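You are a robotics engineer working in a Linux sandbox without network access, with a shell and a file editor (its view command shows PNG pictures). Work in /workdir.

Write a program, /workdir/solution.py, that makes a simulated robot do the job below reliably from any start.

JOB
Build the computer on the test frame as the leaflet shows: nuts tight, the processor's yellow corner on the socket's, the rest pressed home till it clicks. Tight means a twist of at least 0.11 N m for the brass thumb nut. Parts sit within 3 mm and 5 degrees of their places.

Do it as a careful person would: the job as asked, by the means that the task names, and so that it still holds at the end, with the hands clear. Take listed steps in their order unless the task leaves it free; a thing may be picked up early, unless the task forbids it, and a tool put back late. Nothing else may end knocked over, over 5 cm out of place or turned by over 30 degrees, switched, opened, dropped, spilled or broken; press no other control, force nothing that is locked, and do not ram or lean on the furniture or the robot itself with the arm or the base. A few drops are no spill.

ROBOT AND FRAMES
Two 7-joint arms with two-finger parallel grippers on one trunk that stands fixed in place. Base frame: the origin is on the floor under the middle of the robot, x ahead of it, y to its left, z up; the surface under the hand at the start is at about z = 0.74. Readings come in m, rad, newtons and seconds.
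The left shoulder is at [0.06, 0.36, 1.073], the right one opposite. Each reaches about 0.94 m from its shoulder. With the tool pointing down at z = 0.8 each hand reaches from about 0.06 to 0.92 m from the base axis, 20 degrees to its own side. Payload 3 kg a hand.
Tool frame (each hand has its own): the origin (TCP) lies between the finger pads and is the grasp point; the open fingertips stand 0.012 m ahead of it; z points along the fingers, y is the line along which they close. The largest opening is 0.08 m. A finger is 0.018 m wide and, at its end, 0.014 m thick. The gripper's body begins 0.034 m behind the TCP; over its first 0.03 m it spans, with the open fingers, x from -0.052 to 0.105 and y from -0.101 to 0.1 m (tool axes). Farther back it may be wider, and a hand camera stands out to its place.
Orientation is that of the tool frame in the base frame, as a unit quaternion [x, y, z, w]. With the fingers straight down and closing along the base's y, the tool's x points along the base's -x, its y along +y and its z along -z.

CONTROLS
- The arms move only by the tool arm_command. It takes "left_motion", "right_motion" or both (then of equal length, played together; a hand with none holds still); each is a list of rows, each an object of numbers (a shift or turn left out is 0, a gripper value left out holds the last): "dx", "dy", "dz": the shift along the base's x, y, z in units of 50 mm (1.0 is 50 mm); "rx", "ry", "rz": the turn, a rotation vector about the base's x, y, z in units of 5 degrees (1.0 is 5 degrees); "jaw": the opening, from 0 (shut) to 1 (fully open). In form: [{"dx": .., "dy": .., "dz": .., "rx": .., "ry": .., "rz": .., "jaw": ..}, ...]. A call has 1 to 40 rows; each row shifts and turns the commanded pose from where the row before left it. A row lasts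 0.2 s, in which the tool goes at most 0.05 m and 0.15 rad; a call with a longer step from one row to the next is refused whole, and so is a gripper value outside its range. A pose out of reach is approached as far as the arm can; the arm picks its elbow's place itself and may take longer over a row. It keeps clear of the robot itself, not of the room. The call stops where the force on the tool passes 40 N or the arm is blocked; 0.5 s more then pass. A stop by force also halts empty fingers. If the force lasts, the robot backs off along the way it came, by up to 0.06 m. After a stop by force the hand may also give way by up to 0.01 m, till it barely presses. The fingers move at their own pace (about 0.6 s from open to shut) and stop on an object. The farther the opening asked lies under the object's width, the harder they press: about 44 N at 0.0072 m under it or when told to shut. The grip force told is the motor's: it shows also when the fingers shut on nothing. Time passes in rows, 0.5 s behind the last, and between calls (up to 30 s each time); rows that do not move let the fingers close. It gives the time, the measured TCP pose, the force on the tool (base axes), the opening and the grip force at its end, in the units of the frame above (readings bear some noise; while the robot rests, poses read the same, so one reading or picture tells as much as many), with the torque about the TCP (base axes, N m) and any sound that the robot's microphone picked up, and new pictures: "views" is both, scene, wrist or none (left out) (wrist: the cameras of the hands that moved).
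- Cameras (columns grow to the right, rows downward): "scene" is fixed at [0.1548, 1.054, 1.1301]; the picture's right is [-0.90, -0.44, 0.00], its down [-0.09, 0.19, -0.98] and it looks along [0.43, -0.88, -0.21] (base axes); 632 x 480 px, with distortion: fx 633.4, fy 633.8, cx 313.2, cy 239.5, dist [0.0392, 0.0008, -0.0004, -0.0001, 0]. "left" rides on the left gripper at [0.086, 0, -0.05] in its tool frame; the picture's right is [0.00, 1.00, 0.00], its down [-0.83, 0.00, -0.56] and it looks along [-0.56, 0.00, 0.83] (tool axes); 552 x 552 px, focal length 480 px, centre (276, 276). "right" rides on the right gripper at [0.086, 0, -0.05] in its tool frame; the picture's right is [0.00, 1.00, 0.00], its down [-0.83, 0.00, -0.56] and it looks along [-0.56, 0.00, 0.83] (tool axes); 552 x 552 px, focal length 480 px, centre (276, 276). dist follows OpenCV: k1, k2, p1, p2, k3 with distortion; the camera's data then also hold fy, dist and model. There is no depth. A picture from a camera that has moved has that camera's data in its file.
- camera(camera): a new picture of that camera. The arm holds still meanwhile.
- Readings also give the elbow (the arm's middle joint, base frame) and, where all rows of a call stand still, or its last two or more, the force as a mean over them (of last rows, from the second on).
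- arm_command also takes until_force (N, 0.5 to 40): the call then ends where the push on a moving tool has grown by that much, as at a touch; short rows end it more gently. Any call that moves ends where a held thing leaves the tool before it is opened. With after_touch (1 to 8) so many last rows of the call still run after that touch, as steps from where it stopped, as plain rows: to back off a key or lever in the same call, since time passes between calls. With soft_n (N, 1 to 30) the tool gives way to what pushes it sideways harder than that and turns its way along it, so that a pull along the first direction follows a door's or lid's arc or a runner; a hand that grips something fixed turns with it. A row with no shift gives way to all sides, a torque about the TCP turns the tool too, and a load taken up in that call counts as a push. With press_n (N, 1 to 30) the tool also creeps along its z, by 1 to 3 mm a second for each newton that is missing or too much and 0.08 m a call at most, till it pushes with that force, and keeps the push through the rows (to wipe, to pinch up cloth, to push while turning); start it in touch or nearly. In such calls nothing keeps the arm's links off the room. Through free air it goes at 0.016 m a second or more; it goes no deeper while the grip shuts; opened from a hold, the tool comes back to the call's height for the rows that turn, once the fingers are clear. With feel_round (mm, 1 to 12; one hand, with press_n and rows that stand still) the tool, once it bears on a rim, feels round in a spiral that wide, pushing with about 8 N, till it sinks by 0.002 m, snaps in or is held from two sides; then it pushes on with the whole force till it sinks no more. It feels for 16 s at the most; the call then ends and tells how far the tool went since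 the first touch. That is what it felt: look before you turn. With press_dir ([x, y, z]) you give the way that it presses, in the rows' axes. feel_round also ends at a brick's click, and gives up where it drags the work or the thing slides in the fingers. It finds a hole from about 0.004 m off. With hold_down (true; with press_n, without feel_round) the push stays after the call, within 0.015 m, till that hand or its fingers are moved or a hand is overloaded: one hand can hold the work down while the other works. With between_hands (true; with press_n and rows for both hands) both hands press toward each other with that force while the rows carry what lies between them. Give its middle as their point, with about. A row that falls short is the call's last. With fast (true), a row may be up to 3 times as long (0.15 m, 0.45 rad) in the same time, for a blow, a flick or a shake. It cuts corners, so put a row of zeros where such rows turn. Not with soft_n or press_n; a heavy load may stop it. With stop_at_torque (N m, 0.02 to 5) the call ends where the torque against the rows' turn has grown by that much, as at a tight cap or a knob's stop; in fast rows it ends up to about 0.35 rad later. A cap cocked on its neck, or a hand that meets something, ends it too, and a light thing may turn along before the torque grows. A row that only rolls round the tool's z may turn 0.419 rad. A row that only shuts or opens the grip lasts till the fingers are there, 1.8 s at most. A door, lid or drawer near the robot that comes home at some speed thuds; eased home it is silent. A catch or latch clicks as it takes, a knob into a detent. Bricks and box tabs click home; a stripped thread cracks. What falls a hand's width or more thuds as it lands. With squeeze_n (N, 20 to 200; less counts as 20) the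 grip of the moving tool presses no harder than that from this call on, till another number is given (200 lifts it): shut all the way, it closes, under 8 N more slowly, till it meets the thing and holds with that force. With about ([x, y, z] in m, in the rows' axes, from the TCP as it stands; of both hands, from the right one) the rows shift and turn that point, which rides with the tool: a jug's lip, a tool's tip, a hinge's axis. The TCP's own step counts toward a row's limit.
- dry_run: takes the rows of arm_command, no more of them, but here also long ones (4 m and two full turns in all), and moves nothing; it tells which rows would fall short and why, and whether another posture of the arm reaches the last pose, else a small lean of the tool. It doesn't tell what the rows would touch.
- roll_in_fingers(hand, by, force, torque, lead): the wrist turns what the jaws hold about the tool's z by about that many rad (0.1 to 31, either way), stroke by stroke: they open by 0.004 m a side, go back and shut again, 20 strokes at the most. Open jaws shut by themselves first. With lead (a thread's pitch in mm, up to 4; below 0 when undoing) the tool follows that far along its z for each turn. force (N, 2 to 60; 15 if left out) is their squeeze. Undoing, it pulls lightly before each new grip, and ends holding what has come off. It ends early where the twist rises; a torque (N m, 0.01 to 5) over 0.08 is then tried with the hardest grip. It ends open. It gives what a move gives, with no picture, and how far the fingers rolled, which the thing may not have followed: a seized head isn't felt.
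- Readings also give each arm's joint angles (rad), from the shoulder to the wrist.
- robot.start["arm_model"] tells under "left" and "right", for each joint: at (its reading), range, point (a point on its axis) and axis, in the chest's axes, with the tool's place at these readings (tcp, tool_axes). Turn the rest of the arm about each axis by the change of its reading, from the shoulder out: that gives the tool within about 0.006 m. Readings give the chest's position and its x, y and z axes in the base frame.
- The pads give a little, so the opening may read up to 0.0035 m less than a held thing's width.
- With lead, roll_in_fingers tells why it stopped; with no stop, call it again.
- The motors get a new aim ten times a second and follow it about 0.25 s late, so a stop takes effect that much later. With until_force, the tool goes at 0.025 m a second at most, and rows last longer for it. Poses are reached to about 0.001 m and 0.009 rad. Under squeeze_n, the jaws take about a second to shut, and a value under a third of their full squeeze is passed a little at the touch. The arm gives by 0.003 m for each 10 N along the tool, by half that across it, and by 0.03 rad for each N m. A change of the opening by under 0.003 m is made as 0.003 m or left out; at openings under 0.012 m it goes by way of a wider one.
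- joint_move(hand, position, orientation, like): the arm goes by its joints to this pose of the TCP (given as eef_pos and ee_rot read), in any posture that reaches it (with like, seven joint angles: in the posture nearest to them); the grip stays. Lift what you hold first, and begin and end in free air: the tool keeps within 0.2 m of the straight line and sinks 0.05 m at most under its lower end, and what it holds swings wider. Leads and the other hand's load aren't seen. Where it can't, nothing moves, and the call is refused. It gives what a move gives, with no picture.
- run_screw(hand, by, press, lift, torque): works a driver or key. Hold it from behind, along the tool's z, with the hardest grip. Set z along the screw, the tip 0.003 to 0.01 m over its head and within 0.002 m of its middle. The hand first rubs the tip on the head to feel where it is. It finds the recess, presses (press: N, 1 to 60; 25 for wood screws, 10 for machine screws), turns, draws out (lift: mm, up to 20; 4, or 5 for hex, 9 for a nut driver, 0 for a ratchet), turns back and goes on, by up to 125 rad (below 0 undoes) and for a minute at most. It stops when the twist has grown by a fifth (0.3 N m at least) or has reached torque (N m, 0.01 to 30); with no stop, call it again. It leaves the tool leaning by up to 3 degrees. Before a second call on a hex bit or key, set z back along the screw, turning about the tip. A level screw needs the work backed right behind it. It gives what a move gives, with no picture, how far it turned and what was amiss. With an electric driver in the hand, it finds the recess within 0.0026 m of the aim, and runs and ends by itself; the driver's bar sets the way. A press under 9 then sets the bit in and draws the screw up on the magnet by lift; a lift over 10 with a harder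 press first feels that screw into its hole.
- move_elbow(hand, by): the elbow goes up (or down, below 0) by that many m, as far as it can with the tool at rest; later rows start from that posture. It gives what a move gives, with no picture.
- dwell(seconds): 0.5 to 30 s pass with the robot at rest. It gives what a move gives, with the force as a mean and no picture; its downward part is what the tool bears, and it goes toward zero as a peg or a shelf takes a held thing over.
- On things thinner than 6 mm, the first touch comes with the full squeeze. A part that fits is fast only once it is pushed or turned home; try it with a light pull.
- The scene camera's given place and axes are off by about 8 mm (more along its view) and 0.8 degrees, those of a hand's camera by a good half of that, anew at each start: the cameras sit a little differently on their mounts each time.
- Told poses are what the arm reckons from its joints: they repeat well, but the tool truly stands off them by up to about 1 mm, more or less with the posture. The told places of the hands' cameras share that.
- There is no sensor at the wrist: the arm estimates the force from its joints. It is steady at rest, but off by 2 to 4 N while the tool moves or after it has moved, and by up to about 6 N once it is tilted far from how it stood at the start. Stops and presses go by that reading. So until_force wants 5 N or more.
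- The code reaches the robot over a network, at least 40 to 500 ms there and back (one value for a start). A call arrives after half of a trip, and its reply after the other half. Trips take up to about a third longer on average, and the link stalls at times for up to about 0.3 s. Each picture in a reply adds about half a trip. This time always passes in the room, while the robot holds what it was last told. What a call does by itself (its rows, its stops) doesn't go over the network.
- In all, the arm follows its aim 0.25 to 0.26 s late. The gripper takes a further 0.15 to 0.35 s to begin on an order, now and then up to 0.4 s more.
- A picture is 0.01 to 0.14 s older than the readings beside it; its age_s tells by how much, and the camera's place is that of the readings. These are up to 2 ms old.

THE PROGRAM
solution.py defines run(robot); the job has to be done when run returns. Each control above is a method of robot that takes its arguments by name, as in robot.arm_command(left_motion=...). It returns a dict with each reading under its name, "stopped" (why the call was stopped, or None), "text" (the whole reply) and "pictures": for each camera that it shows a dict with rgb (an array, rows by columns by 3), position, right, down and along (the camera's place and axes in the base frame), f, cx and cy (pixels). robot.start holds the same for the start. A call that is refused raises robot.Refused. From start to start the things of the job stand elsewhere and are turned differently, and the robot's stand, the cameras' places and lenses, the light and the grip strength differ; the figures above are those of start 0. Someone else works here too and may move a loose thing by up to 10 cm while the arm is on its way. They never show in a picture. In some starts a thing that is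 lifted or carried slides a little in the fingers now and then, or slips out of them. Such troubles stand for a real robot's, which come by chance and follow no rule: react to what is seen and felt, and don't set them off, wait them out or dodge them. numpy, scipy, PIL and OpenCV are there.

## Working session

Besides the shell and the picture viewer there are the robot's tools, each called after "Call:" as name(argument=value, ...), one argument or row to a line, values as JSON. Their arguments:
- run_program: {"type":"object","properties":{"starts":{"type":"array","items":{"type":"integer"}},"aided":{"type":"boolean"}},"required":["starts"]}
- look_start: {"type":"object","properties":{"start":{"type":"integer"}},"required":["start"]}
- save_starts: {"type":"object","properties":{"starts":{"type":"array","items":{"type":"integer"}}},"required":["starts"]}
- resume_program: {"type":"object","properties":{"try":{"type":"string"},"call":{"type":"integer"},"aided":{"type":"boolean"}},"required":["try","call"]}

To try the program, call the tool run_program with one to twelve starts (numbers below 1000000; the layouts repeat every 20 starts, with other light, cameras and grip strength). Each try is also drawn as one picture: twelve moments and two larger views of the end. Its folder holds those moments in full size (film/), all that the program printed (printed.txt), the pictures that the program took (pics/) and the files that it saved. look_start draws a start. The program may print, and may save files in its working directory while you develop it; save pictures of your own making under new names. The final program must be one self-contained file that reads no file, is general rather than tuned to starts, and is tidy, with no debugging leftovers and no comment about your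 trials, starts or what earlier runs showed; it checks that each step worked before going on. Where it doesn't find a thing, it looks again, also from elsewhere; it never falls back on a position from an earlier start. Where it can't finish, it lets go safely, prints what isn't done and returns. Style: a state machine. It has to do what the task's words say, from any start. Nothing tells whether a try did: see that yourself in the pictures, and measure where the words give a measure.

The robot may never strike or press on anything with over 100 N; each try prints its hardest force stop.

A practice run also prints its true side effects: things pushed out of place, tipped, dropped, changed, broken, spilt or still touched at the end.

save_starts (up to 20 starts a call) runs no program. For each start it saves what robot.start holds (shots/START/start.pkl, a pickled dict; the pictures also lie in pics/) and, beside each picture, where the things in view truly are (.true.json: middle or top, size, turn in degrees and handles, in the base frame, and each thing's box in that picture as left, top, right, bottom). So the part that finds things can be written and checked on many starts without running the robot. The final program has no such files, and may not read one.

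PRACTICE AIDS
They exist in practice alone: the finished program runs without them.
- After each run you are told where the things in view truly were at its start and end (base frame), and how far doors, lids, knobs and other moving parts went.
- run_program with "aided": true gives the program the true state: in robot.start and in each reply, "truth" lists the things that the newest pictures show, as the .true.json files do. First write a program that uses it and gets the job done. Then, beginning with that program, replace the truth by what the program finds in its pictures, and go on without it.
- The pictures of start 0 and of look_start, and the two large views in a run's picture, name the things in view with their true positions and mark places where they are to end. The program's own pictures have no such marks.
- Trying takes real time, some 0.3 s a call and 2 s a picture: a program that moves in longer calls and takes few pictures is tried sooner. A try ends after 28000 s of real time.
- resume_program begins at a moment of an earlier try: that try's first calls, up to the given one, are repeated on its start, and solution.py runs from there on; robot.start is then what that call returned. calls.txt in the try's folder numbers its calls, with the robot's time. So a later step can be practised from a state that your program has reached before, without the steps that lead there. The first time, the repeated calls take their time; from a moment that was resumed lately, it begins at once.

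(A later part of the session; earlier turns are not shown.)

View /workdir/tmp/a.png

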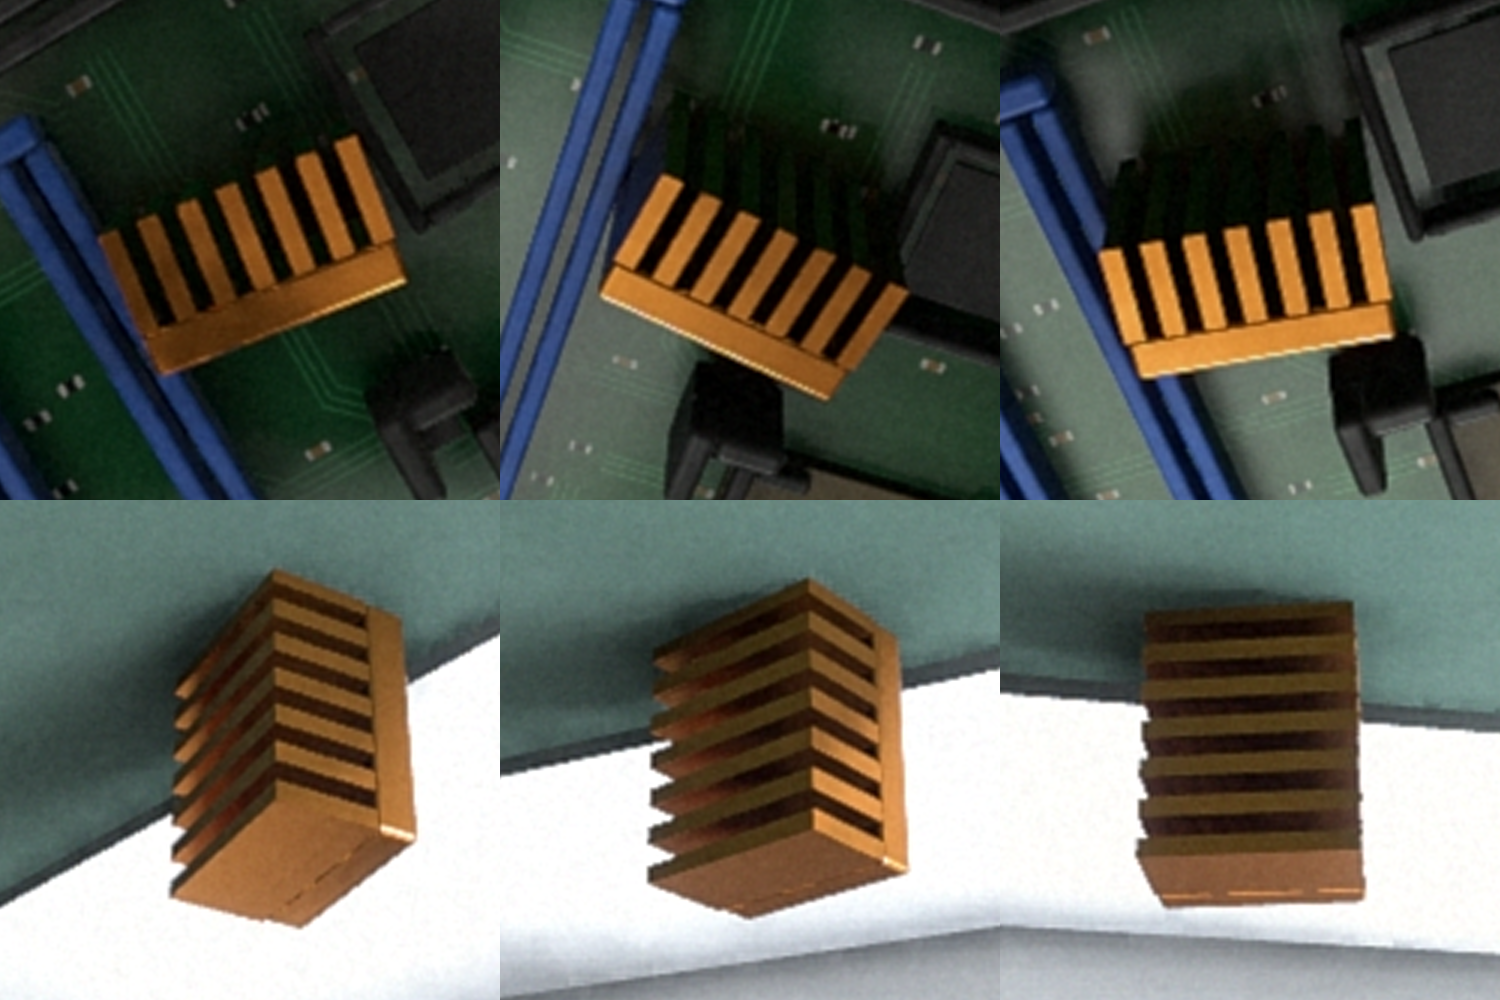

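```bash
cd /workdir; ls; wc -l src/*.py; cat dev.py live.py; cat stub_full.py
```

```text
P.pkl
__pycache__
a.txt
b.txt
ba0.py
data.py
dev.py
devlib.py
drops.pkl
e.py
e1.py
e2.py
ed.py
ex.py
f.sh
far.png
far.txt
fb.py
fc.py
fc2.py
fd.py
fg.py
fitcard.py
fitdims.py
fp.py
fp2.py
fp3.py
ft.py
g.txt
held.pkl
ik.py
last.sh
lg.sh
live.py
ll.sh
m.png
m.txt
mkcol.py
mkdrop.py
mkheld.py
mkhunt.py
mkhunt2.py
near.png
near.txt
old
ortho.py
pics
runs
shots
solution.py
src
src_029
src_030
src_034
src_036
src_037
src_037pre
src_041
start0
stub_drop.py
stub_drop2.py
stub_drop3.py
stub_full.py
stub_nonut.py
t.py
t1.py
t2.py
t3.py
t4.py
t46.py
t5.py
t60.py
t65.py
t_fl.py
t_pl.py
tb.py
td.py
td2.py
tex.py
theld.py
tmp
tools.py
tp.py
tr.sh
truth.py
ttd.py
tv.py
twb.py
v.png
wb.py
   242 src/10_geometry.py
   213 src/20_shapes.py
   172 src/25_parts.py
   316 src/30_vision.py
   167 src/35_detect.py
   166 src/40_motion.py
   262 src/50_bench.py
   578 src/60_job.py
  2116 total
import pickle, sys, glob, time, re
for f in sorted(glob.glob('/workdir/src/*.py')):
    exec(compile(open(f).read(),f,'exec'))
Colour._missing_=classmethod(lambda c,v:c.PURPLE)
class Rec:
    """Development only: logs every call and keeps the pictures."""
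    def __init__(s,robot):
        s._r=robot; s.start=robot.start; s.Refused=robot.Refused; s.shots=[]; s.f=open('log.txt','w'); s.n=0; s.tag=''; s.strict=True; s.h='left'; s.w={h:robot.start.get(h+'_grip_width') for h in('left','right')}
    def log(s,*a): print(*a,file=s.f,flush=True)
    def __getattr__(s,name):
        fn=getattr(s._r,name)
        def call(**k):
            try: rep=fn(**k)
            except s._r.Refused as e:
                s.log('REFUSED',name,str(e)[:300]); raise
            s.n+=1
            for h in s.w: s.w[h]=rep.get(h+'_grip_width',s.w[h])
            h=k.get('hand') or k.get('camera') or ('left' if 'left_motion' in k else 'right' if 'right_motion' in k else s.h); s.h=h
            opts={a:(b if not a.endswith('motion') else len(b)) for a,b in k.items() if a not in('hand','camera')}
            if name=='move_elbow': s.log('    elbow',rep[h+'_elbow'],rep[h+'_joint angles'])
            ex=[l[:260] for l in rep['text'].split('\n') if not l.startswith(('left_','right_','chest','time','left joints','right joints','pictures','truth','stops so far'))]
            if 'truth' in rep: s.truth=rep['truth']
            if name=='camera': s.log(f'#{s.n} camera {h}')
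            elif k.get('views')=='wrist':
                p=dict(rep['pictures'][h]); p.update(hand=h,width=s.w[h],tag=s.tag,truth=rep.get('truth'),call=s.n,tool=pose(rep[h+'_eef_pos'],Rotation.from_quat(rep[h+'_ee_rot']).as_matrix())); s.shots.append(p)
                s.log(f'#{s.n} shot {len(s.shots)-1} {h} {s.tag}')
            elif name=='dry_run': s.log(f'#{s.n} dry',rep['text'][:160].replace('\n',' | '))
            else:
                R=Rotation.from_quat(rep[h+'_ee_rot']).as_matrix()@DOWN
                e=Rotation.from_matrix(R).as_euler('ZYX',degrees=True)
                s.log(f"#{s.n} t={rep['time']:.0f} {h[0]} {name[:4]} {' '.join(f'{a[-6:]}={b:.3g}' if isinstance(b,float) else f'{a[-6:]}={b}' for a,b in opts.items())} | {' '.join(f'{x*1e3:.1f}' for x in rep[h+'_eef_pos'])} ypr {e[0]:.1f} {e[1]:.1f} {e[2]:.1f} F {rep[h+'_force']} T {rep[h+'_wrist_torque']} w {rep[h+'_grip_width']*1e3:.1f}/{rep[h+'_grip_force']:.0f}",*ex)
            if s.strict and 'passed its limit' in rep['text']: raise SystemError('force stop')
            return rep
        return call
    def save(s): pickle.dump(s.shots,open('shots.pkl','wb'))
def fmt(T): return ' '.join(f'{x*1e3:.2f}' for x in T[:3,3])+' / '+' '.join(f'{x:.2f}' for x in Rotation.from_matrix(T[:3,:3]).as_euler('ZYX',degrees=True))
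def fd(t): return ' '.join(f'{x*1e3:.2f}' for x in t[:3])+' / '+' '.join(f'{x:.2f}' for x in np.degrees(t[3:]))
def main(fn):
    def run(robot):
        r=Rec(robot)
        try: fn(r)
        except SystemError as e: r.log('ABORT',e)
        finally: r.save()
    return run

def views_of(S,mount): return [View(s,s['tool'],mount,s['width']) for s in S]
def shots(run): return pickle.load(open(glob.glob(f'/workdir/runs/{run:03d}_*')[0]+'/shots.pkl','rb'))
import warnings; warnings.filterwarnings('ignore',message='Gimbal')
def load_ck(run,call=None,start='*'):
    class U(pickle.Unpickler):
        def persistent_load(s,p): return None if p[0]=='R' else (PARTS+FURNITURE)[p[1]]
    path=sorted(glob.glob(f'/workdir/runs/{run:03d}_start{start}/ck{"*" if call is None else f"{call:04d}"}.pkl'))[-1]
    return U(open(path,'rb')).load()[0]
def run_views(run,start='*'):
    j=load_ck(run,None,start); M={a.side:a.mount for a in j.bench.arms}; S=shots(run) if start=='*' else shots_of(run,start)
    return S,(lambda i:View(S[i],S[i]['tool'],M[S[i]['hand']],S[i]['width'])),j
def shots_of(run,start): return pickle.load(open(f'/workdir/runs/{run:03d}_start{start}/shots.pkl','rb'))
Arm.jammed=False
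"""Development harness: the program of src/ with logging, and optionally the practice aid as its finder."""
import dev, traceback, time
from dev import *
G=dev.__dict__
NAMES={'test frame':'test frame','mainboard':'mainboard','thumb nut':'brass thumb nut','processor':'processor','chipset cooler':'copper chipset cooler','heat sink':'processor heat sink','fan':'processor fan','power module':'yellow power module','memory module':'red memory module','graphics card':'purple graphics card','mainboard tray':'black mainboard tray','component tray':'beige component tray','leaflet':'computer leaflet'}
R=[None]; J=[None]
def log(*a): R[0].log(*a)
def truth_poses(kind,truth):
    out=[]
    for t in truth or []:
        if t['name']!=NAMES[kind.name]: continue
        c=np.array(t['centre']); lo,hi=kind.shape.solids[:,0].min(0),kind.shape.solids[:,1].max(0); mid=(lo+hi)/2
        if kind is LEAFLET:
            Rm=turn('z',t['yaw']); out.append([pose(np.r_[c[:2],.74]+Rm@[0,-.0965,0]+Rm@turn('x',63.2)@[0,.1485,0],Rm@turn('x',63.2))]); continue
        if t['tilt']<30: Rs=[turn('z',t['yaw'])]
        else: Rs=[turn('z',t['yaw']+k)@ON_SIDE for k in(0,90,180,270)]
        Ts=[pose(c-Rm@mid,Rm) for Rm in Rs]
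        if kind in FURNITURE:
            for T in Ts: T[2,3]=.74
        out.append(Ts)
    return out
def aided_detect(kind,view,table,others):
    found=[]
    for Ts in truth_poses(kind,R[0].truth):
        fits=[Thing(kind,T) for T in Ts]
        if any(getattr(o,'kind',0) is kind and np.linalg.norm(o.middle-fits[0].middle)<.015 for o in others): continue
        if len(fits)>1 or kind not in FURNITURE:
            for f in fits: follow(f,view,others)
        found.append(max(fits,key=lambda f:f.score)); found[-1].score=.9
    return found
def nm(b): return getattr(getattr(b,'kind',None),'name','') or next((k.name for k in PARTS+FURNITURE if k.shape is b.shape),'base')
def harness(aided=False,before=None,verbose=1):
    if aided: G['detect']=aided_detect
    det=G['detect']
    def detect(kind,view,*a,**k):
        t=time.time(); f=det(kind,view,*a,**k); log('    detect',kind.name,[(fmt(b.pose),round(float(b.score),2)) for b in sorted(f,key=lambda b:-b.score)[:5]],f'{time.time()-t:.1f}s'); return f
    G['detect']=detect
    srch=G['search']
    def search(body,views,*a,**k):
        p=body.pose; t=time.time(); s=srch(body,views,*a,**k); who=sys._getframe(1).f_code.co_name
        if who=='locate_base': who=sys._getframe(2).f_code.co_name
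        if who not in('follow','calibrate','detect','slid','track_down') or s<.3 and sys._getframe(2).f_code.co_name=='take_stock': log(f'    {who} {nm(body)} {len(views)}v {s:.2f}{f"/{body.weakest:.2f}" if len(views)>1 else ""} @ {fmt(body.pose)} d {fd(difference(body.pose,p))} {time.time()-t:.1f}s')
        return s
    G['search']=search
    cal=G['calibrate']
    def calibrate(body,views,*a,**k):
        ok=cal(body,views,*a,**k); log('    calibrated',ok,len(views),round(body.support,2),fmt(body.pose),'mount',fd(difference(views[0].mount.error,np.eye(4)))); return ok
    G['calibrate']=calibrate
    def wrapm(cls,name,pre=None,post=None):
        fn=getattr(cls,name)
        def w(self,*a,**k):
            if pre: pre(self,*a,**k)
            try: out=fn(self,*a,**k)
            except Trouble as e:
                if name.upper() in State.__members__: log('!! TROUBLE',name,e)
                raise
            if post: post(self,out,*a,**k)
            return out
        setattr(cls,name,w)
    def pre(name):
        def f(j):
            R[0].tag=f"{name}:{j.todo[0][0].name if j.todo else ''}"; log('==',R[0].tag,f'try {j.attempts} real {time.time()-T0:.0f} call {R[0].n}')
            if name in('find','pick','insert','screw','push','hand_over','survey','inspect'): checkpoint(j,name)
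        return f
    def rel(j,out=None,*a):
        if j.part is not None: log('    on seat',j.part.kind.name,fmt(inverse(j.seat)@j.part.pose),round(float(j.part.support),2))
    for st in State:
        if st is not State.END: wrapm(Job,st.name.lower(),pre(st.name.lower()),rel if st is State.INSPECT else None)
    def opt(o): return f'{o.cost:.2f} {o.arm.side} hold {fmt(o.hold.pose@pose(rotation=DOWN))} open {o.opening*1e3:.1f} yaw {tool_yaw(o.place@o.hold.pose):.0f}' if o.cost<np.inf else 'none'
    wrapm(Job,'onward',post=lambda j,out:log('    plan',j.part.kind.name,' | '.join(map(opt,j.plan))))
    td=G['track_down']
    def track_down(kind,views,*a,**k):
        t=time.time(); f=td(kind,views,*a,**k); log('    track',len(views),' '.join(f'[{np.round(b.middle*1e3)} t{tilt(b.pose):.0f} {b.score:.2f}]' for b in f),f'{time.time()-t:.0f}s',[(x['centre'],x['tilt']) for x in R[0].truth or [] if x['name']==NAMES[kind.name]]); return f
    G['track_down']=track_down
    wrapm(Arm,'press',post=lambda a,out,*x,**k:rel(J[0]))
    wrapm(Arm,'settle',post=lambda a,out,goal,*x:log('    settled',fd(difference(goal,a.pose))))
    wrapm(Job,'grasp',post=lambda j,out,o:log('    grip',fd(difference(o.arm.grip@o.hold.pose,np.eye(4))),len(o.arm.likeness.points)))
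    wrapm(Job,'watch_load',post=lambda j,out,a:log('    held',fd(difference(a.grip@a.hold.pose,np.eye(4))),round(float(out.load.support),2)))
    wrapm(Job,'free_arc',post=lambda j,out,*a:log('    arc',out))
    T0=time.time()
    def checkpoint(j,name):
        import io
        kinds={id(k):('K',i) for i,k in enumerate(PARTS+FURNITURE)}
        class P(pickle.Pickler):
            def persistent_id(s,o): return ('R',0) if o is R[0] else kinds.get(id(o))
        f=open(f'ck{R[0].n+R[0].base:04d}.pkl','wb'); pics=[a.picture for a in j.bench.arms]
        for a in j.bench.arms: a.picture=None
        bv=j.base_views
        if name!='insert': j.base_views=[]
        P(f).dump((j,name)); f.close(); j.base_views=bv
        for a,p in zip(j.bench.arms,pics): a.picture=p
    globals()["checkpoint_fn"]=checkpoint
    def run(robot,resume=None):
        r=R[0]=Rec(robot); log('BEGIN',time.strftime('%X')); r.strict=False; r.base=0; r.truth=robot.start.get('truth')
        try:
            if resume:
                class U(pickle.Unpickler):
                    def persistent_load(s,p): return r if p[0]=='R' else (PARTS+FURNITURE)[p[1]]
                path=glob.glob(f'/workdir/runs/{resume[0]:03d}_*/ck{resume[1]:04d}.pkl')[0]; r.base=resume[1]
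                j,name=U(open(path,'rb')).load(); J[0]=j
                if before: name=before(j) or name
                first=[State[name.upper()]]; survey=Job.survey
                Job.survey=lambda s:first.pop() if first else survey(s)
            else:
                j=J[0]=Job(r)
                if before: before(j)
            j.run()
        except SystemError as e: log('ABORT',e)
        except Exception: log(traceback.format_exc())
        finally: r.save(); log('END',f'real {time.time()-T0:.0f}')
    return run
import sys; sys.path.insert(0,'/workdir')
import live
run=live.harness(aided=False)
```

```bash
cd /workdir; cat src/60_job.py
```

```text
# ---------------------------------------------------------------- the job

ATTEMPTS = 12
SURVEY_SPOTS = [(0.48, 0.25), (0.48, -0.05), (0.48, -0.38), (0.72, 0.0), (0.7, 0.3), (0.7, -0.35), (0.4, 0.55), (0.4, -0.62)]
CALIBRATION_VIEWS = [(0.0, 0, 30, 0.28), (0.06, 0, 0, 0.25), (-0.06, 0, 0, 0.25), (0.0, 60, 10, 0.22),
                     (0.0, 0, 0, 0.17), (0.0, -55, 10, 0.22), (0.0, -110, 15, 0.25)]
RING = [(0, 0.16, 0), (0, -0.16, 0), (-0.14, 0, 0), (0.14, 0, 0)]
RUN_TORQUE, SNUG_TORQUE = 0.14, 0.2
PUSH_LIMIT, DRAG_FORCE = 34.0, 10.0


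class Job:
    """The state machine: each state is a method that returns the next state."""

    def __init__(self, robot):
        self.robot, self.bench = robot, Bench(robot)
        self.todo = [(kind, seat) for kind in PARTS for seat in kind.seats]
        self.base = self.part = self.arm = self.plan = self.on_base = self.origin = self.last_seen = None
        self.attempts, self.fast, self.base_views = 0, False, []
        self.failed = None
        self.upset = set()

    def run(self):
        state = State.SURVEY
        while state is not State.END:
            try:
                state = getattr(self, state.name.lower())()
            except (Trouble, self.robot.Refused) as trouble:
                print(f"Trouble in {state.name.lower()}: {trouble}.")
                self.failed = state
                self.attempts += 1
                state = State.END if state is State.FINISH else State.RECOVER if self.attempts <= ATTEMPTS + 2 else State.FINISH
        self.report()

    @property
    def seat(self):
        return self.base.pose @ self.todo[0][1]

    # ------------------------------------------------------------ looking

    def wanted(self, kind):
        """How many loose things of that kind there are."""
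        return sum(kind is other for other, _ in self.todo) or int(kind in FURNITURE)

    def take_stock(self, view, arm, kinds):
        """Follows the known things in a picture, and seeks those that are gone and the doubtful ones of these kinds."""
        bench, kinds = self.bench, list(kinds)
        for thing in bench.things:
            others = bench.around(arm, thing)
            if view.sees(thing.points, others).mean() > 0.7 and not follow(thing, view, others):
                kinds.append(thing.kind)
                self.upset.add(thing.kind)
        for kind in dict.fromkeys(kinds):
            others = bench.around(arm, *[thing for thing in bench.things if thing.score < SURE or thing.kind is kind and kind not in PARTS])
            if self.base and kind is self.base.kind:
                for found in likeliest(detect(kind, view, bench.table, others), lambda kind: 1):
                    self.base.pose, self.base.score = found.pose, found.score
            elif kind in FURNITURE or len(bench.sure(kind)) < self.wanted(kind):
                certain = [thing for thing in bench.things if thing is self.base or thing.kind in FURNITURE and kind in PARTS]
                bench.things = likeliest(bench.things + detect(kind, view, bench.table, others), self.wanted, certain)

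    def overlook(self, target, distance, kinds, lean=34.0, arm=None):
        """Takes stock of a spot with the hand that is nearer to it, and tells which that was."""
        bench = self.bench
        for arm in [arm] if arm else sorted(bench.arms, key=lambda arm: np.linalg.norm(arm.shoulder - target)):
            tool = bench.vantage(arm, target, distance, lean=lean)
            if tool is not None:
                bench.travel(arm, tool, FULL_OPENING)
                self.take_stock(arm.look(), arm, kinds)
                return arm
        return None

    def look_round(self, arm, target, distance):
        """Pictures of a spot from three sides."""
        views = []
        for yaw, lean in ((0, 28), (20, 8), (-20, 8)):
            tool = self.bench.vantage(arm, target, distance, yaw, lean)
            if tool is not None:
                self.bench.travel(arm, tool, FULL_OPENING)
                views.append(arm.look())
        return views

    def seek(self, kind, spot):
        """The part if it is near that spot: at a glance while nothing has upset its kind, else by a hunt."""
        bench = self.bench
        arm = self.overlook(spot, 0.32, [kind])
        near = sorted((thing for thing in bench.all(kind) if apart(thing.pose, pose(spot)) < 0.17), key=lambda thing: apart(thing.pose, pose(spot)))
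        sure = [thing for thing in near if thing.score >= SURE]
        if sure and (kind is BOARD or kind not in self.upset):
            return sure[0]
        if arm is None or kind is BOARD and not arm.calibrated:
            return None
        if not arm.calibrated:
            self.calibrate(arm)
        return self.hunt(arm, kind, spot, near)

    def hunt(self, arm, kind, spot, hunches):
        """Looks round a spot for a part that may lie anyhow and on anything, then closely at the likeliest finds."""
        bench, far, finds = self.bench, self.look_round(arm, spot, 0.3), []
        built_in = [Thing(kind, self.base.pose @ seat) for seat in kind.seats[:-self.wanted(kind)]]
        others = bench.around(arm, *hunches) + built_in
        for step in (90, 30):
            if far and not any(find.score >= PLAIN_TO_SEE and apart(find.pose, pose(spot)) < 0.09 for find in finds):
                finds = track_down(kind, far, bench.table, bench.table + np.array([3, 27, 60]) * MM, 0.15, others, hunches, 3, step)
        finds.sort(key=lambda find: 0.5 * apart(find.pose, pose(spot)) - find.score)
        for _ in range(3):
            if not finds or finds[0].score < LIKELY:
                break
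            find = finds[0]
            alike = [other for other in finds if np.linalg.norm(other.middle - find.middle) < 0.03]
            finds = [other for other in finds if other not in alike]
            bench.things.append(find)
            views = self.look_round(arm, find.middle, 0.13 + 1.2 * find.radius)
            bench.forget(find)
            part = track_down(kind, views + far, bench.table, [find.foot + 3 * MM], 0.03 + 1.5 * find.radius, others, alike)[0]
            if part.score >= FOUND:
                part.score = max(part.score, SURE)
                bench.things = likeliest(bench.things, self.wanted, [part] + [thing for thing in bench.things if thing.kind is not kind])
                return part
        return None

    def find_base(self):
        """Looks for the frame, with all that is on it, till it shows again."""
        for spot in [self.base.pose[:2, 3], *SURVEY_SPOTS]:
            if not self.base.score:
                self.overlook(np.r_[spot, self.bench.table], 0.42, [self.base.kind])
        if not self.base.score:
            raise Trouble("the test frame is not to be found")

    def calibrate(self, arm):
        """Learns how the hand's camera sits from pictures of the mainboard."""
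        bench = self.bench
        board = self.base if self.base.kind is not FRAME else bench.all(BOARD)[0]
        views = []
        for aside, yaw, lean, distance in CALIBRATION_VIEWS:
            tool = bench.vantage(arm, board.pose[:3, 3] + [0, aside, 0], distance, yaw * arm.sign, lean)
            if tool is not None:
                bench.travel(arm, tool, FULL_OPENING)
                views.append(arm.look())
        if not calibrate(board, views):
            board.score = 0.0
            raise Trouble("the mainboard is not where it was")
        arm.calibrated = True
        for leaflet in bench.all(LEAFLET) * (not bench.other(arm).calibrated):
            self.overlook(leaflet.middle, 0.5, [], lean=0, arm=arm)

    def measure_base(self, arm, tool):
        """Measures the frame or board from two sides, with the hand turned as at the tool pose."""
        bench, yaw, self.base_views = self.bench, tool_yaw(tool), []
        bare = self.base.kind is FRAME
        middle = self.base.pose[:3, 3] if bare else (self.base.pose[:3, 3] + self.seat[:3, 3]) / 2
        for aside in (-0.05, 0.05):
            place = bench.vantage(arm, middle + turn("z", yaw)[:, 1] * aside, 0.27 if bare else 0.22, yaw, lean=12)
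            if place is not None:
                bench.travel(arm, place, FULL_OPENING)
                self.base_views.append(arm.look())
        self.locate_base(arm, self.base_views, level(14, 3), level(2, 0.3) + sliding(UP, 5))

    def examine(self, arm, thing, tool, opening):
        """Measures a thing from above and a little aside, then from where the hand comes down to the tool pose."""
        bench = self.bench
        over = arm.viewpoint(thing.middle, 0.11 + 1.2 * thing.radius, tool[:3, :3], max(20 - 450 * thing.radius, 0))
        bench.make_way(arm, tool[:3, 3])
        others = bench.around(arm, thing)

        def merit(place):
            seen = Sight(place, arm.mount, opening).sees(thing.points, [thing, *others]).mean()
            return arm.reaches(place), seen + 5 * min(bench.room(arm, place, opening), 2 * TRAVEL_GAP)

        bench.travel(arm, max((shifted(over, aside * tool[:3, 1]) for aside in (-0.045, 0.045)), key=merit), opening)
        views = [arm.look()]
        ray = thing.middle - views[0].eye[:3, 3]
        search(thing, views, level(7, 6) + sliding(ray, 4), spread(30, 30, 3, 0.2, 0.2, 30), others)
        if thing.support < RECOGNISED / 2:
            raise Trouble(f"the {thing.kind.name} is not where it was")
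        bench.travel(arm, shifted(tool, way_out(tool) * 0.045), opening)
        views.append(arm.look())
        search(thing, views, sliding(ray, 12), UNTILTED, others)
        search(thing, views, level(5, 0.5), UNTILTED, others)
        tilted = Body(thing.shape, thing.pose)
        adjust([tilted], views, [thing.kind.freedom], others, thing.pose[:3, :3], reaches=(6, 5, 4, 3, 2, 1.5, 1.5))
        if tilted.support > thing.support + 0.05:
            thing.pose, thing.support, thing.weakest = tilted.pose, tilted.support, tilted.weakest
        if thing.weakest < 0.7 * RECOGNISED:
            raise Trouble(f"the {thing.kind.name} is not where it was")
        return views

    def watch_load(self, arm, degrees=15):
        """Takes a picture, and notes it if the held part has slid in the fingers, or swung by up to so many degrees."""
        view, part = arm.look(), arm.load
        if arm.shut:
            raise Trouble(f"the {part.kind.name} has slipped out")
        view.load = slid(Body(arm.likeness, part.pose), view, degrees)
        if view.load.support < RECOGNISED / 3:
            self.adopt(Plan(self.plan.pick))
            raise Trouble(f"the {part.kind.name} lies askew in the fingers")
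        part.pose, arm.grip = view.load.pose, inverse(view.tool) @ view.load.pose
        return view

    def locate_base(self, arm, views, *searches):
        base, others = Body(self.base.shape, self.base.pose), self.bench.around(arm, self.base)
        for ranges in searches * bool(views):
            search(base, views, ranges, STANDING, others)
        if base.support < RECOGNISED or base.weakest < RECOGNISED / 2:
            self.base.score = 0.0
            raise Trouble("the test frame is not where it was")
        self.base.pose = levelled(base.pose)

    # ------------------------------------------------------------ handling

    def grasp(self, option):
        """Closes the fingers on the part and works out how it sits in them."""
        arm, hold, part = option.arm, option.hold, self.part
        self.examine(arm, part, part.pose @ hold.pose, option.opening)
        tool = part.pose @ hold.pose
        arm.move(shifted(tool, way_out(tool) * 0.035))
        arm.settle(shifted(tool, way_out(tool) * 0.035))
        if arm.play(arm.path(arm.aim, [tool], 0.005), until_force=7):
            arm.settle(tool)
        elif np.linalg.norm(difference(tool, arm.pose)[:3]) > 2 * MM:
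            raise Trouble(f"the fingers met something on their way to the {part.kind.name}")
        arm.set_jaws(0)
        view = arm.look()
        if arm.shut or hold.square and not arm.holds(hold.width):
            raise Trouble(f"the fingers did not get the {part.kind.name}")
        felt = difference(inverse(view.tool) @ part.pose @ hold.pose, np.eye(4)) * [1, 0, 1, 0, 1, 0]
        seen = Body(part.shape, view.tool @ nudged(np.eye(4), felt) @ inverse(hold.pose))
        if abs(hold.width - arm.opening) > 4.5 * MM:
            search(seen, [view], sliding(view.tool[:3, 1], (hold.width - arm.opening) / 2 / MM), CLAMPED, axes=view.tool[:3, :3])
            hold = hold._replace(width=arm.opening + MM)
        adjust([seen], [view], [CLAMPED], axes=view.tool[:3, :3])
        felt += difference(inverse(view.tool) @ seen.pose @ hold.pose, np.eye(4)) * [0, 1, 0, 1, 0, 1]
        arm.load, arm.hold, arm.grip = part, hold, nudged(np.eye(4), felt) @ inverse(hold.pose)
        part.pose = view.tool @ arm.grip
        arm.likeness, self.arm = view.likeness(part), arm

    def release(self, arm, opening, way=None):
        """Opens the fingers and draws them off."""
        arm.load = None
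        arm.set_jaws(max(opening, arm.opening + 3 * MM))
        way = way_out(arm.pose) if way is None else way
        arm.move(shifted(arm.aim, way * 0.035), step=0.01)

    def bear_over(self, arm, tool):
        """Brings the shut fingers to just above the tool pose."""
        self.bench.travel(arm, raised(tool, 0.025), 0.0)
        arm.set_jaws(0)
        arm.move(raised(tool, 3 * MM), step=0.01)
        arm.settle(raised(tool, 3 * MM))

    def free_arc(self, arm, place, opening):
        """The highest yaw and the width (rad) of the widest arc through which the hand can roll."""
        yaws = arm.azimuth(place) - 45 * arm.sign + np.arange(-WRIST_TRAVEL + 7, WRIST_TRAVEL, 5)
        bodies = self.bench.fixed(self.part)
        runs, run = [], 0
        for yaw in yaws:
            tool = pose(place[:3, 3], facing(yaw))
            room = [gaps(hand_shape(opening).solids, tool, b).min() - 7 * MM * (b in self.bench.all(LEAFLET)) for b in bodies]
            run = run + 1 if min(room) > 0.5 * MM else 0
            runs.append((min(run - 1, 44) * 5, -abs(arm.wrist(tool) - 110), yaw))
        width, _, yaw = max(runs)
        if width < 20:
            raise Trouble("there is no room to turn the nut")
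        return yaw, np.radians(width)

    def adopt(self, plan):
        """Takes up a plan, and notes where on the frame or board it is to end."""
        self.plan = plan
        if plan.seating.arm:
            self.on_base = inverse(self.base.pose) @ plan.seating.place

    def onward(self):
        """What is to be done next with the part in the hand."""
        if self.arm is self.plan.seating.arm:
            return State.INSERT
        return State.HAND_OVER if self.plan.meeting.arm else State.SET_ASIDE

    def afresh(self):
        """What is to be done next when a part has been put elsewhere."""
        self.upset.add(self.part.kind)
        self.attempts += 1
        return State.FIND if self.attempts <= ATTEMPTS else State.FINISH

    # ------------------------------------------------------------ states

    def survey(self):
        """Finds the frame and the trays from high up, then the leaflet behind them and the parts in the trays."""
        bench = self.bench
        for spot in SURVEY_SPOTS:
            if not all(bench.sure(kind) for kind in (FRAME, *TRAYS)):
                self.overlook(np.r_[spot, bench.table], 0.5, (FRAME, *TRAYS), lean=20)
        if not bench.all(FRAME):
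            raise Trouble("the test frame is not to be found")
        self.base = bench.all(FRAME)[0]
        for aside in (0, 0.15, -0.15):
            if not bench.sure(LEAFLET):
                self.overlook(self.base.pose[:3, 3] + [0.27, aside, 0.13], 0.5, [LEAFLET], lean=0)
        for tray, kinds in ((PARTS_TRAY, PARTS[2:]), (BOARD_TRAY, PARTS[:2])):
            for thing in bench.all(tray):
                thing.score = 0.0
                self.overlook(thing.pose[:3, 3], 0.4, [tray, *kinds])
        bench.ground, self.upset = TABLE, set()
        return State.CHOOSE

    def choose(self):
        """Ticks off the step that is done and takes up the next."""
        bench = self.bench
        if self.part:
            kind, seat = self.todo.pop(0)
            print(f"Fitted: {kind.name}.")
            bench.forget(self.part)
            if kind is BOARD:
                shape, self.base.pose = joined(BOARD.shape, FRAME.shape, inverse(seat)), levelled(self.part.pose)
            else:
                shape = joined(self.base.shape, kind.shape, seat)
            self.base.shape, self.base.kind = shape, replace(BOARD, name="computer", shape=shape, support=0, seats=())
        self.part = self.last_seen = self.origin = self.failed = None
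        self.attempts, bench.whim = 0, 0.0
        return State.FIND if self.todo else State.FINISH

    def find(self):
        """Looks for the step's part: where it was, round there, then all over the table."""
        bench, kind = self.bench, self.todo[0][0]
        if self.part and self.part.kind is kind:
            self.last_seen = self.part.middle
        self.part, self.fast = None, False
        spots = [thing.middle for thing in sorted(bench.all(kind), key=lambda thing: apart(thing.pose, self.seat))]
        if self.last_seen is not None:
            spots = [self.last_seen, *spots, *self.last_seen + np.array(RING)]
        spots += [thing.pose[:3, 3] for thing in bench.all(BOARD_TRAY) + bench.all(PARTS_TRAY) + [self.base]]
        self.part = next(filter(None, (self.seek(kind, np.r_[spot[:2], bench.table + 0.01]) for spot in spots + SURVEY_SPOTS)), None)
        if self.part is None:
            self.attempts += ATTEMPTS // 2
            raise Trouble(f"the {kind.name} is not to be found")
        if kind is not BOARD or self.origin is None or apart(self.part.pose, self.base.pose) > 0.19:
            self.find_base()
        return State.PICK

    def pick(self):
        """Plans the part's way onto its seat and picks it up, or first what is in that way."""
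        bench, part = self.bench, self.part
        if self.origin is not None and apart(part.pose, self.seat) < 3 * MM and tilt(part.pose) < 12:
            if part.kind is NUT:
                part.pose = raised(self.seat, 4 * MM)
                return State.SCREW
            if self.failed is State.INSERT:
                return State.INSPECT
        plan = bench.plan(part, self.seat) if self.base.score else bench.lifting(part)
        if plan is None:
            self.part, plan = bench.clearing(part, self.seat)
        if plan is None:
            return State.DRAG
        self.adopt(plan)
        pick, _, seating = plan
        for arm in filter(None, (pick.arm, seating.arm)):
            if not arm.calibrated:
                self.calibrate(arm)
                return State.FIND
        if seating.arm:
            self.measure_base(seating.arm, seating.place @ seating.hold.pose)
        bench.make_way(pick.arm, self.seat[:3, 3])
        self.grasp(pick)
        if self.origin is None and self.part is part:
            self.origin = part.pose
        pick.arm.move(raised(pick.arm.aim, 0.02), step=0.005)
        return self.onward()

    def hand_over(self):
        """Shows a part that has toppled about upright to the other hand, which takes it from above."""
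        bench, giver = self.bench, self.arm
        goal = self.plan.meeting.place @ inverse(giver.grip)
        if tilt(giver.pose) > 130:
            bench.travel(giver, pose(goal[:3, 3], facing(tool_yaw(goal))))
        bench.travel(giver, goal)
        self.watch_load(giver, 50)
        if np.linalg.norm(difference(self.part.pose, self.plan.meeting.place)[3:]) > 0.12:
            self.adopt(bench.relayed(self.plan.pick._replace(hold=giver.hold._replace(pose=inverse(giver.grip))), self.part, self.seat))
            raise Trouble(f"the {self.part.kind.name} has swung in the fingers")
        self.part.shape = self.part.kind.shape
        self.grasp(self.plan.meeting)
        self.release(giver, giver.hold.width + 10 * MM, -giver.pose[:3, 2])
        giver.move(shifted(giver.aim, -0.2 * giver.pose[:3, 2] * [1, 1, 0]))
        bench.straighten(giver)
        return State.INSERT

    def set_aside(self):
        """Lays the held part down: where it came from, or else where the hands can get at it better."""
        bench, arm, part, option = self.bench, self.arm, self.part, NO_OPTION
        if self.origin is not None and (self.plan.seating.arm or part.kind is BOARD):
            option = bench.option(arm, arm.hold, self.origin, part)
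        if option.cost == np.inf:
            option = bench.free_place(arm, part, self.seat if part.kind is self.todo[0][0] else None)
        if option.cost == np.inf:
            raise Trouble(f"there is no place to lay the {part.kind.name} down")
        goal = raised(option.place @ inverse(arm.grip), 0.015)
        bench.travel(arm, raised(goal, 0.02))
        if arm.play(arm.path(arm.aim, [goal], 0.005), until_force=7):
            arm.settle(goal)
            arm.press(8)
        self.release(arm, option.opening)
        return self.afresh()

    def drag(self):
        """Draws a part that no hand can get at into the open, under the shut fingertips."""
        arm, tool, shift = self.bench.dragging(self.part)
        self.bear_over(arm, tool)
        arm.press(DRAG_FORCE)
        arm.play(arm.path(arm.aim, [shifted(arm.aim, shift)], 0.004), press_n=DRAG_FORCE, press_dir=[0, 0, -1])
        self.part.pose = shifted(self.part.pose, (arm.pose[:3, 3] - tool[:3, 3]) * [1, 1, 0])
        arm.move(raised(arm.pose, 0.03))
        return self.afresh()

    def insert(self):
        """Lowers the held part into its socket, feeling for it if need be, and lets go."""
        bench, arm, part = self.bench, self.arm, self.part
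        kind = part.kind

        def goal(height):
            return raised(self.base.pose @ self.on_base @ inverse(arm.grip), height * MM)

        def height():
            return (part.pose[2, 3] - self.seat[2, 3]) / MM

        bench.travel(arm, goal(kind.rim + 45))
        self.watch_load(arm)
        arm.move(goal(kind.rim + 14), step=0.005, until_force=7)
        near = self.watch_load(arm)
        if kind is not BOARD:
            self.locate_base(arm, self.base_views + [near], level(1, 0.2))
        hover, force = (kind.rim + 8, 16) if kind in SLOTTED else (kind.rim + 5, 8)
        arm.move(goal(hover))
        arm.settle(goal(hover), apply(arm.grip, part.shape.points[::5]), 0.35 * MM)
        arm.clicked = False
        arm.press(5)
        if kind in SLOTTED and height() < kind.rim + 2:
            arm.press(force)
        if height() > max(kind.rim - 3, 3.2) and not arm.clicked:
            arm.press(force, rows=3, feel_round=min(2 + self.attempts, 4))
        if height() > max(kind.rim - 1.5, 3.2) and not arm.clicked:
            raise Trouble(f"the {kind.name} does not go in")
        self.fast = arm.clicked
        self.release(arm, self.plan.seating.opening)
        return State.INSPECT

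    def inspect(self):
        """Checks by eye that the part is in its socket, and at the end that it is right down."""
        bench, arm, part = self.bench, self.arm, self.part
        kind = part.kind
        swings = (0,) if self.failed is not State.INSPECT else (90, -90, 45, -45)
        tools = [pose(part.middle + UP * 0.015, facing(tool_yaw(arm.pose) + swing)) for swing in swings]
        views = self.examine(arm, part, max(tools, key=lambda tool: min(bench.room(arm, raised(tool, 0.045)), TRAVEL_GAP) * arm.reaches(tool)), FULL_OPENING)
        if kind is not BOARD:
            self.locate_base(arm, views, level(3, 1))
        error = inverse(self.seat) @ part.pose
        askew = 0 if kind is NUT else abs(wrap(heading(error[:3, 0]), 360 / kind.turns))
        home = self.fast or kind.fixing is State.CHOOSE
        leeway = 1 if kind in (NUT, PROCESSOR) else 2
        if np.linalg.norm(error[:2, 3]) > 2.5 * MM * leeway or askew > 4 or tilt(error) > (2.5 * leeway if home else 6):
            raise Trouble(f"the {kind.name} sits askew")
        if error[2, 3] > (1.4 * leeway if home else kind.rim + 1.5) * MM:
            raise Trouble(f"the {kind.name} sits too high")
        if kind is PROCESSOR and misturned(part, views):
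            raise Trouble("the processor's yellow corner is not on the socket's")
        return State.CHOOSE if home else kind.fixing

    def screw(self):
        """Runs the nut down stroke by stroke till the torque rises, then snugs it."""
        arm, opening, rolled = self.arm, 25 * MM, 0.0
        centre, lowest = self.part.pose[:3, 3] + UP * NUT_HOLD, self.seat[2, 3] + NUT_HOLD
        yaw, arc = self.free_arc(arm, raised(self.seat, NUT_HOLD), opening)
        self.bench.travel(arm, pose(centre + UP * 0.03, facing(yaw)), opening)
        arm.settle(pose(centre + UP * 0.03, facing(yaw)))
        arm.move(pose(centre, facing(yaw)), step=0.005, until_force=7)

        def stroke(angle, torque):
            """The hand gives way as it rolls, which tells where the nut's axis is."""
            arm.roll_to(pose(centre, facing(yaw)))
            before = arm.pose
            angle, tight = arm.roll(min(angle, arc), torque)
            swing = (arm.pose @ inverse(before))[:2]
            if np.trace(swing[:, :2]) < 0:
                axis = np.linalg.solve(np.eye(2) - swing[:, :2], arm.pose[:2, 3] - swing[:, :2] @ before[:2, 3])
                centre[:2] += 0.6 * (axis - centre[:2])
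            centre[2] = max(centre[2] - angle / (2 * np.pi) * THREAD_LEAD * MM, lowest)
            return angle, tight

        while not self.fast and rolled < 70:
            angle, tight = stroke(arc, RUN_TORQUE)
            rolled += max(angle, 0.5)
            if tight:
                stroke(1.2, SNUG_TORQUE)
                self.fast = stroke(0.6, RUN_TORQUE)[1]
        self.release(arm, opening)
        if not self.fast:
            raise Trouble("the thumb nut does not get tight")
        self.part.pose = self.seat
        return State.INSPECT

    def push(self):
        """Bears down on the part with shut fingertips, a little more each time, till it clicks."""
        bench, arm, part = self.bench, self.arm, self.part
        tips = raised(part.pose @ offset(*part.kind.top), 12 * MM)[:3, 3]
        lowest = self.seat[2, 3] + (part.kind.top[2] + 12 - 3) * MM
        tools = [pose(tips, facing(heading(self.base.pose[:3, 0]) + yaw)) for yaw in (0, 90, 180, 270)]

        def awkward(tool):
            room = [gaps(hand_shape(0).solids, raised(tool, -2 * MM), body, UP * 0.04) for body in bench.fixed(part)]
            return crowding(np.concatenate(room)) + abs(arm.wrist(tool) - arm.wrist(arm.pose)) / 900

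        tool = min(filter(arm.reaches, tools), key=awkward)
        self.bear_over(arm, tool)
        for _ in range(30):
            going = arm.play([raised(arm.aim, -1.5 * MM)] * 2, views="none")
            if not going or arm.clicked or arm.force[2] > PUSH_LIMIT or arm.pose[2, 3] < lowest:
                break
        part.pose = raised(part.pose, min(arm.pose[2, 3] - tips[2], 0))
        self.fast = arm.clicked
        arm.move(raised(arm.pose, 0.03))
        if not self.fast:
            raise Trouble(f"the {part.kind.name} does not click")
        return State.INSPECT

    def recover(self):
        """Gets the hands free, sees where things stand and decides where to take the step up again."""
        bench = self.bench
        bench.whim = min(0.2 * self.attempts, 1)
        if self.part:
            self.upset.add(self.part.kind)
        for arm in bench.arms:
            if arm.load:
                arm.set_jaws(0)
            if arm.load and arm.shut:
                bench.forget(arm.load)
                arm.load = None
            awry = arm.jammed or tilt(arm.pose) < 130 and not arm.load
            if bench.room(arm, arm.pose) < TRAVEL_GAP and tilt(arm.pose) > 130:
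                if not arm.load:
                    arm.set_jaws(arm.opening + 8 * MM)
                arm.play(arm.path(arm.aim, [shifted(arm.aim, 0.04 * way_out(arm.aim))], 0.01))
            if awry:
                bench.straighten(arm)
        holder = next((arm for arm in bench.arms if arm.load), None)
        if self.attempts > ATTEMPTS:
            return State.SET_ASIDE if holder and self.failed is not State.SET_ASIDE else State.FINISH
        if self.base is None:
            return State.SURVEY
        if holder:
            return State.SET_ASIDE if self.attempts % 3 == 0 or not self.base.score else self.onward()
        again = self.failed is State.SCREW or self.failed in (State.PUSH, State.INSPECT) and self.attempts % 2
        if not self.fast and not again:
            return State.FIND
        self.overlook(self.base.pose[:3, 3], 0.38, [])
        self.find_base()
        if self.fast:
            self.part.pose = self.seat
        return State.CHOOSE if self.fast and self.attempts >= 3 else State.INSPECT

    def finish(self):
        """Lowers and lets go of anything still held, and takes both hands clear."""
        for arm in self.bench.arms:
            if arm.load:
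                arm.play(arm.path(arm.aim, [raised(arm.aim, self.bench.table - arm.aim[2, 3])]), until_force=6)
                self.release(arm, arm.hold.width + 8 * MM)
        for arm in self.bench.arms * (self.base is not None):
            self.bench.carry(arm, self.bench.berth(arm, self.base.pose[:3, 3], 0.4))
        return State.END

    def report(self):
        if self.todo:
            print(f"Not done: {', '.join(kind.name for kind, _ in self.todo)}.")
        else:
            print("The computer is built.")


def run(robot):
    Job(robot).run()
```

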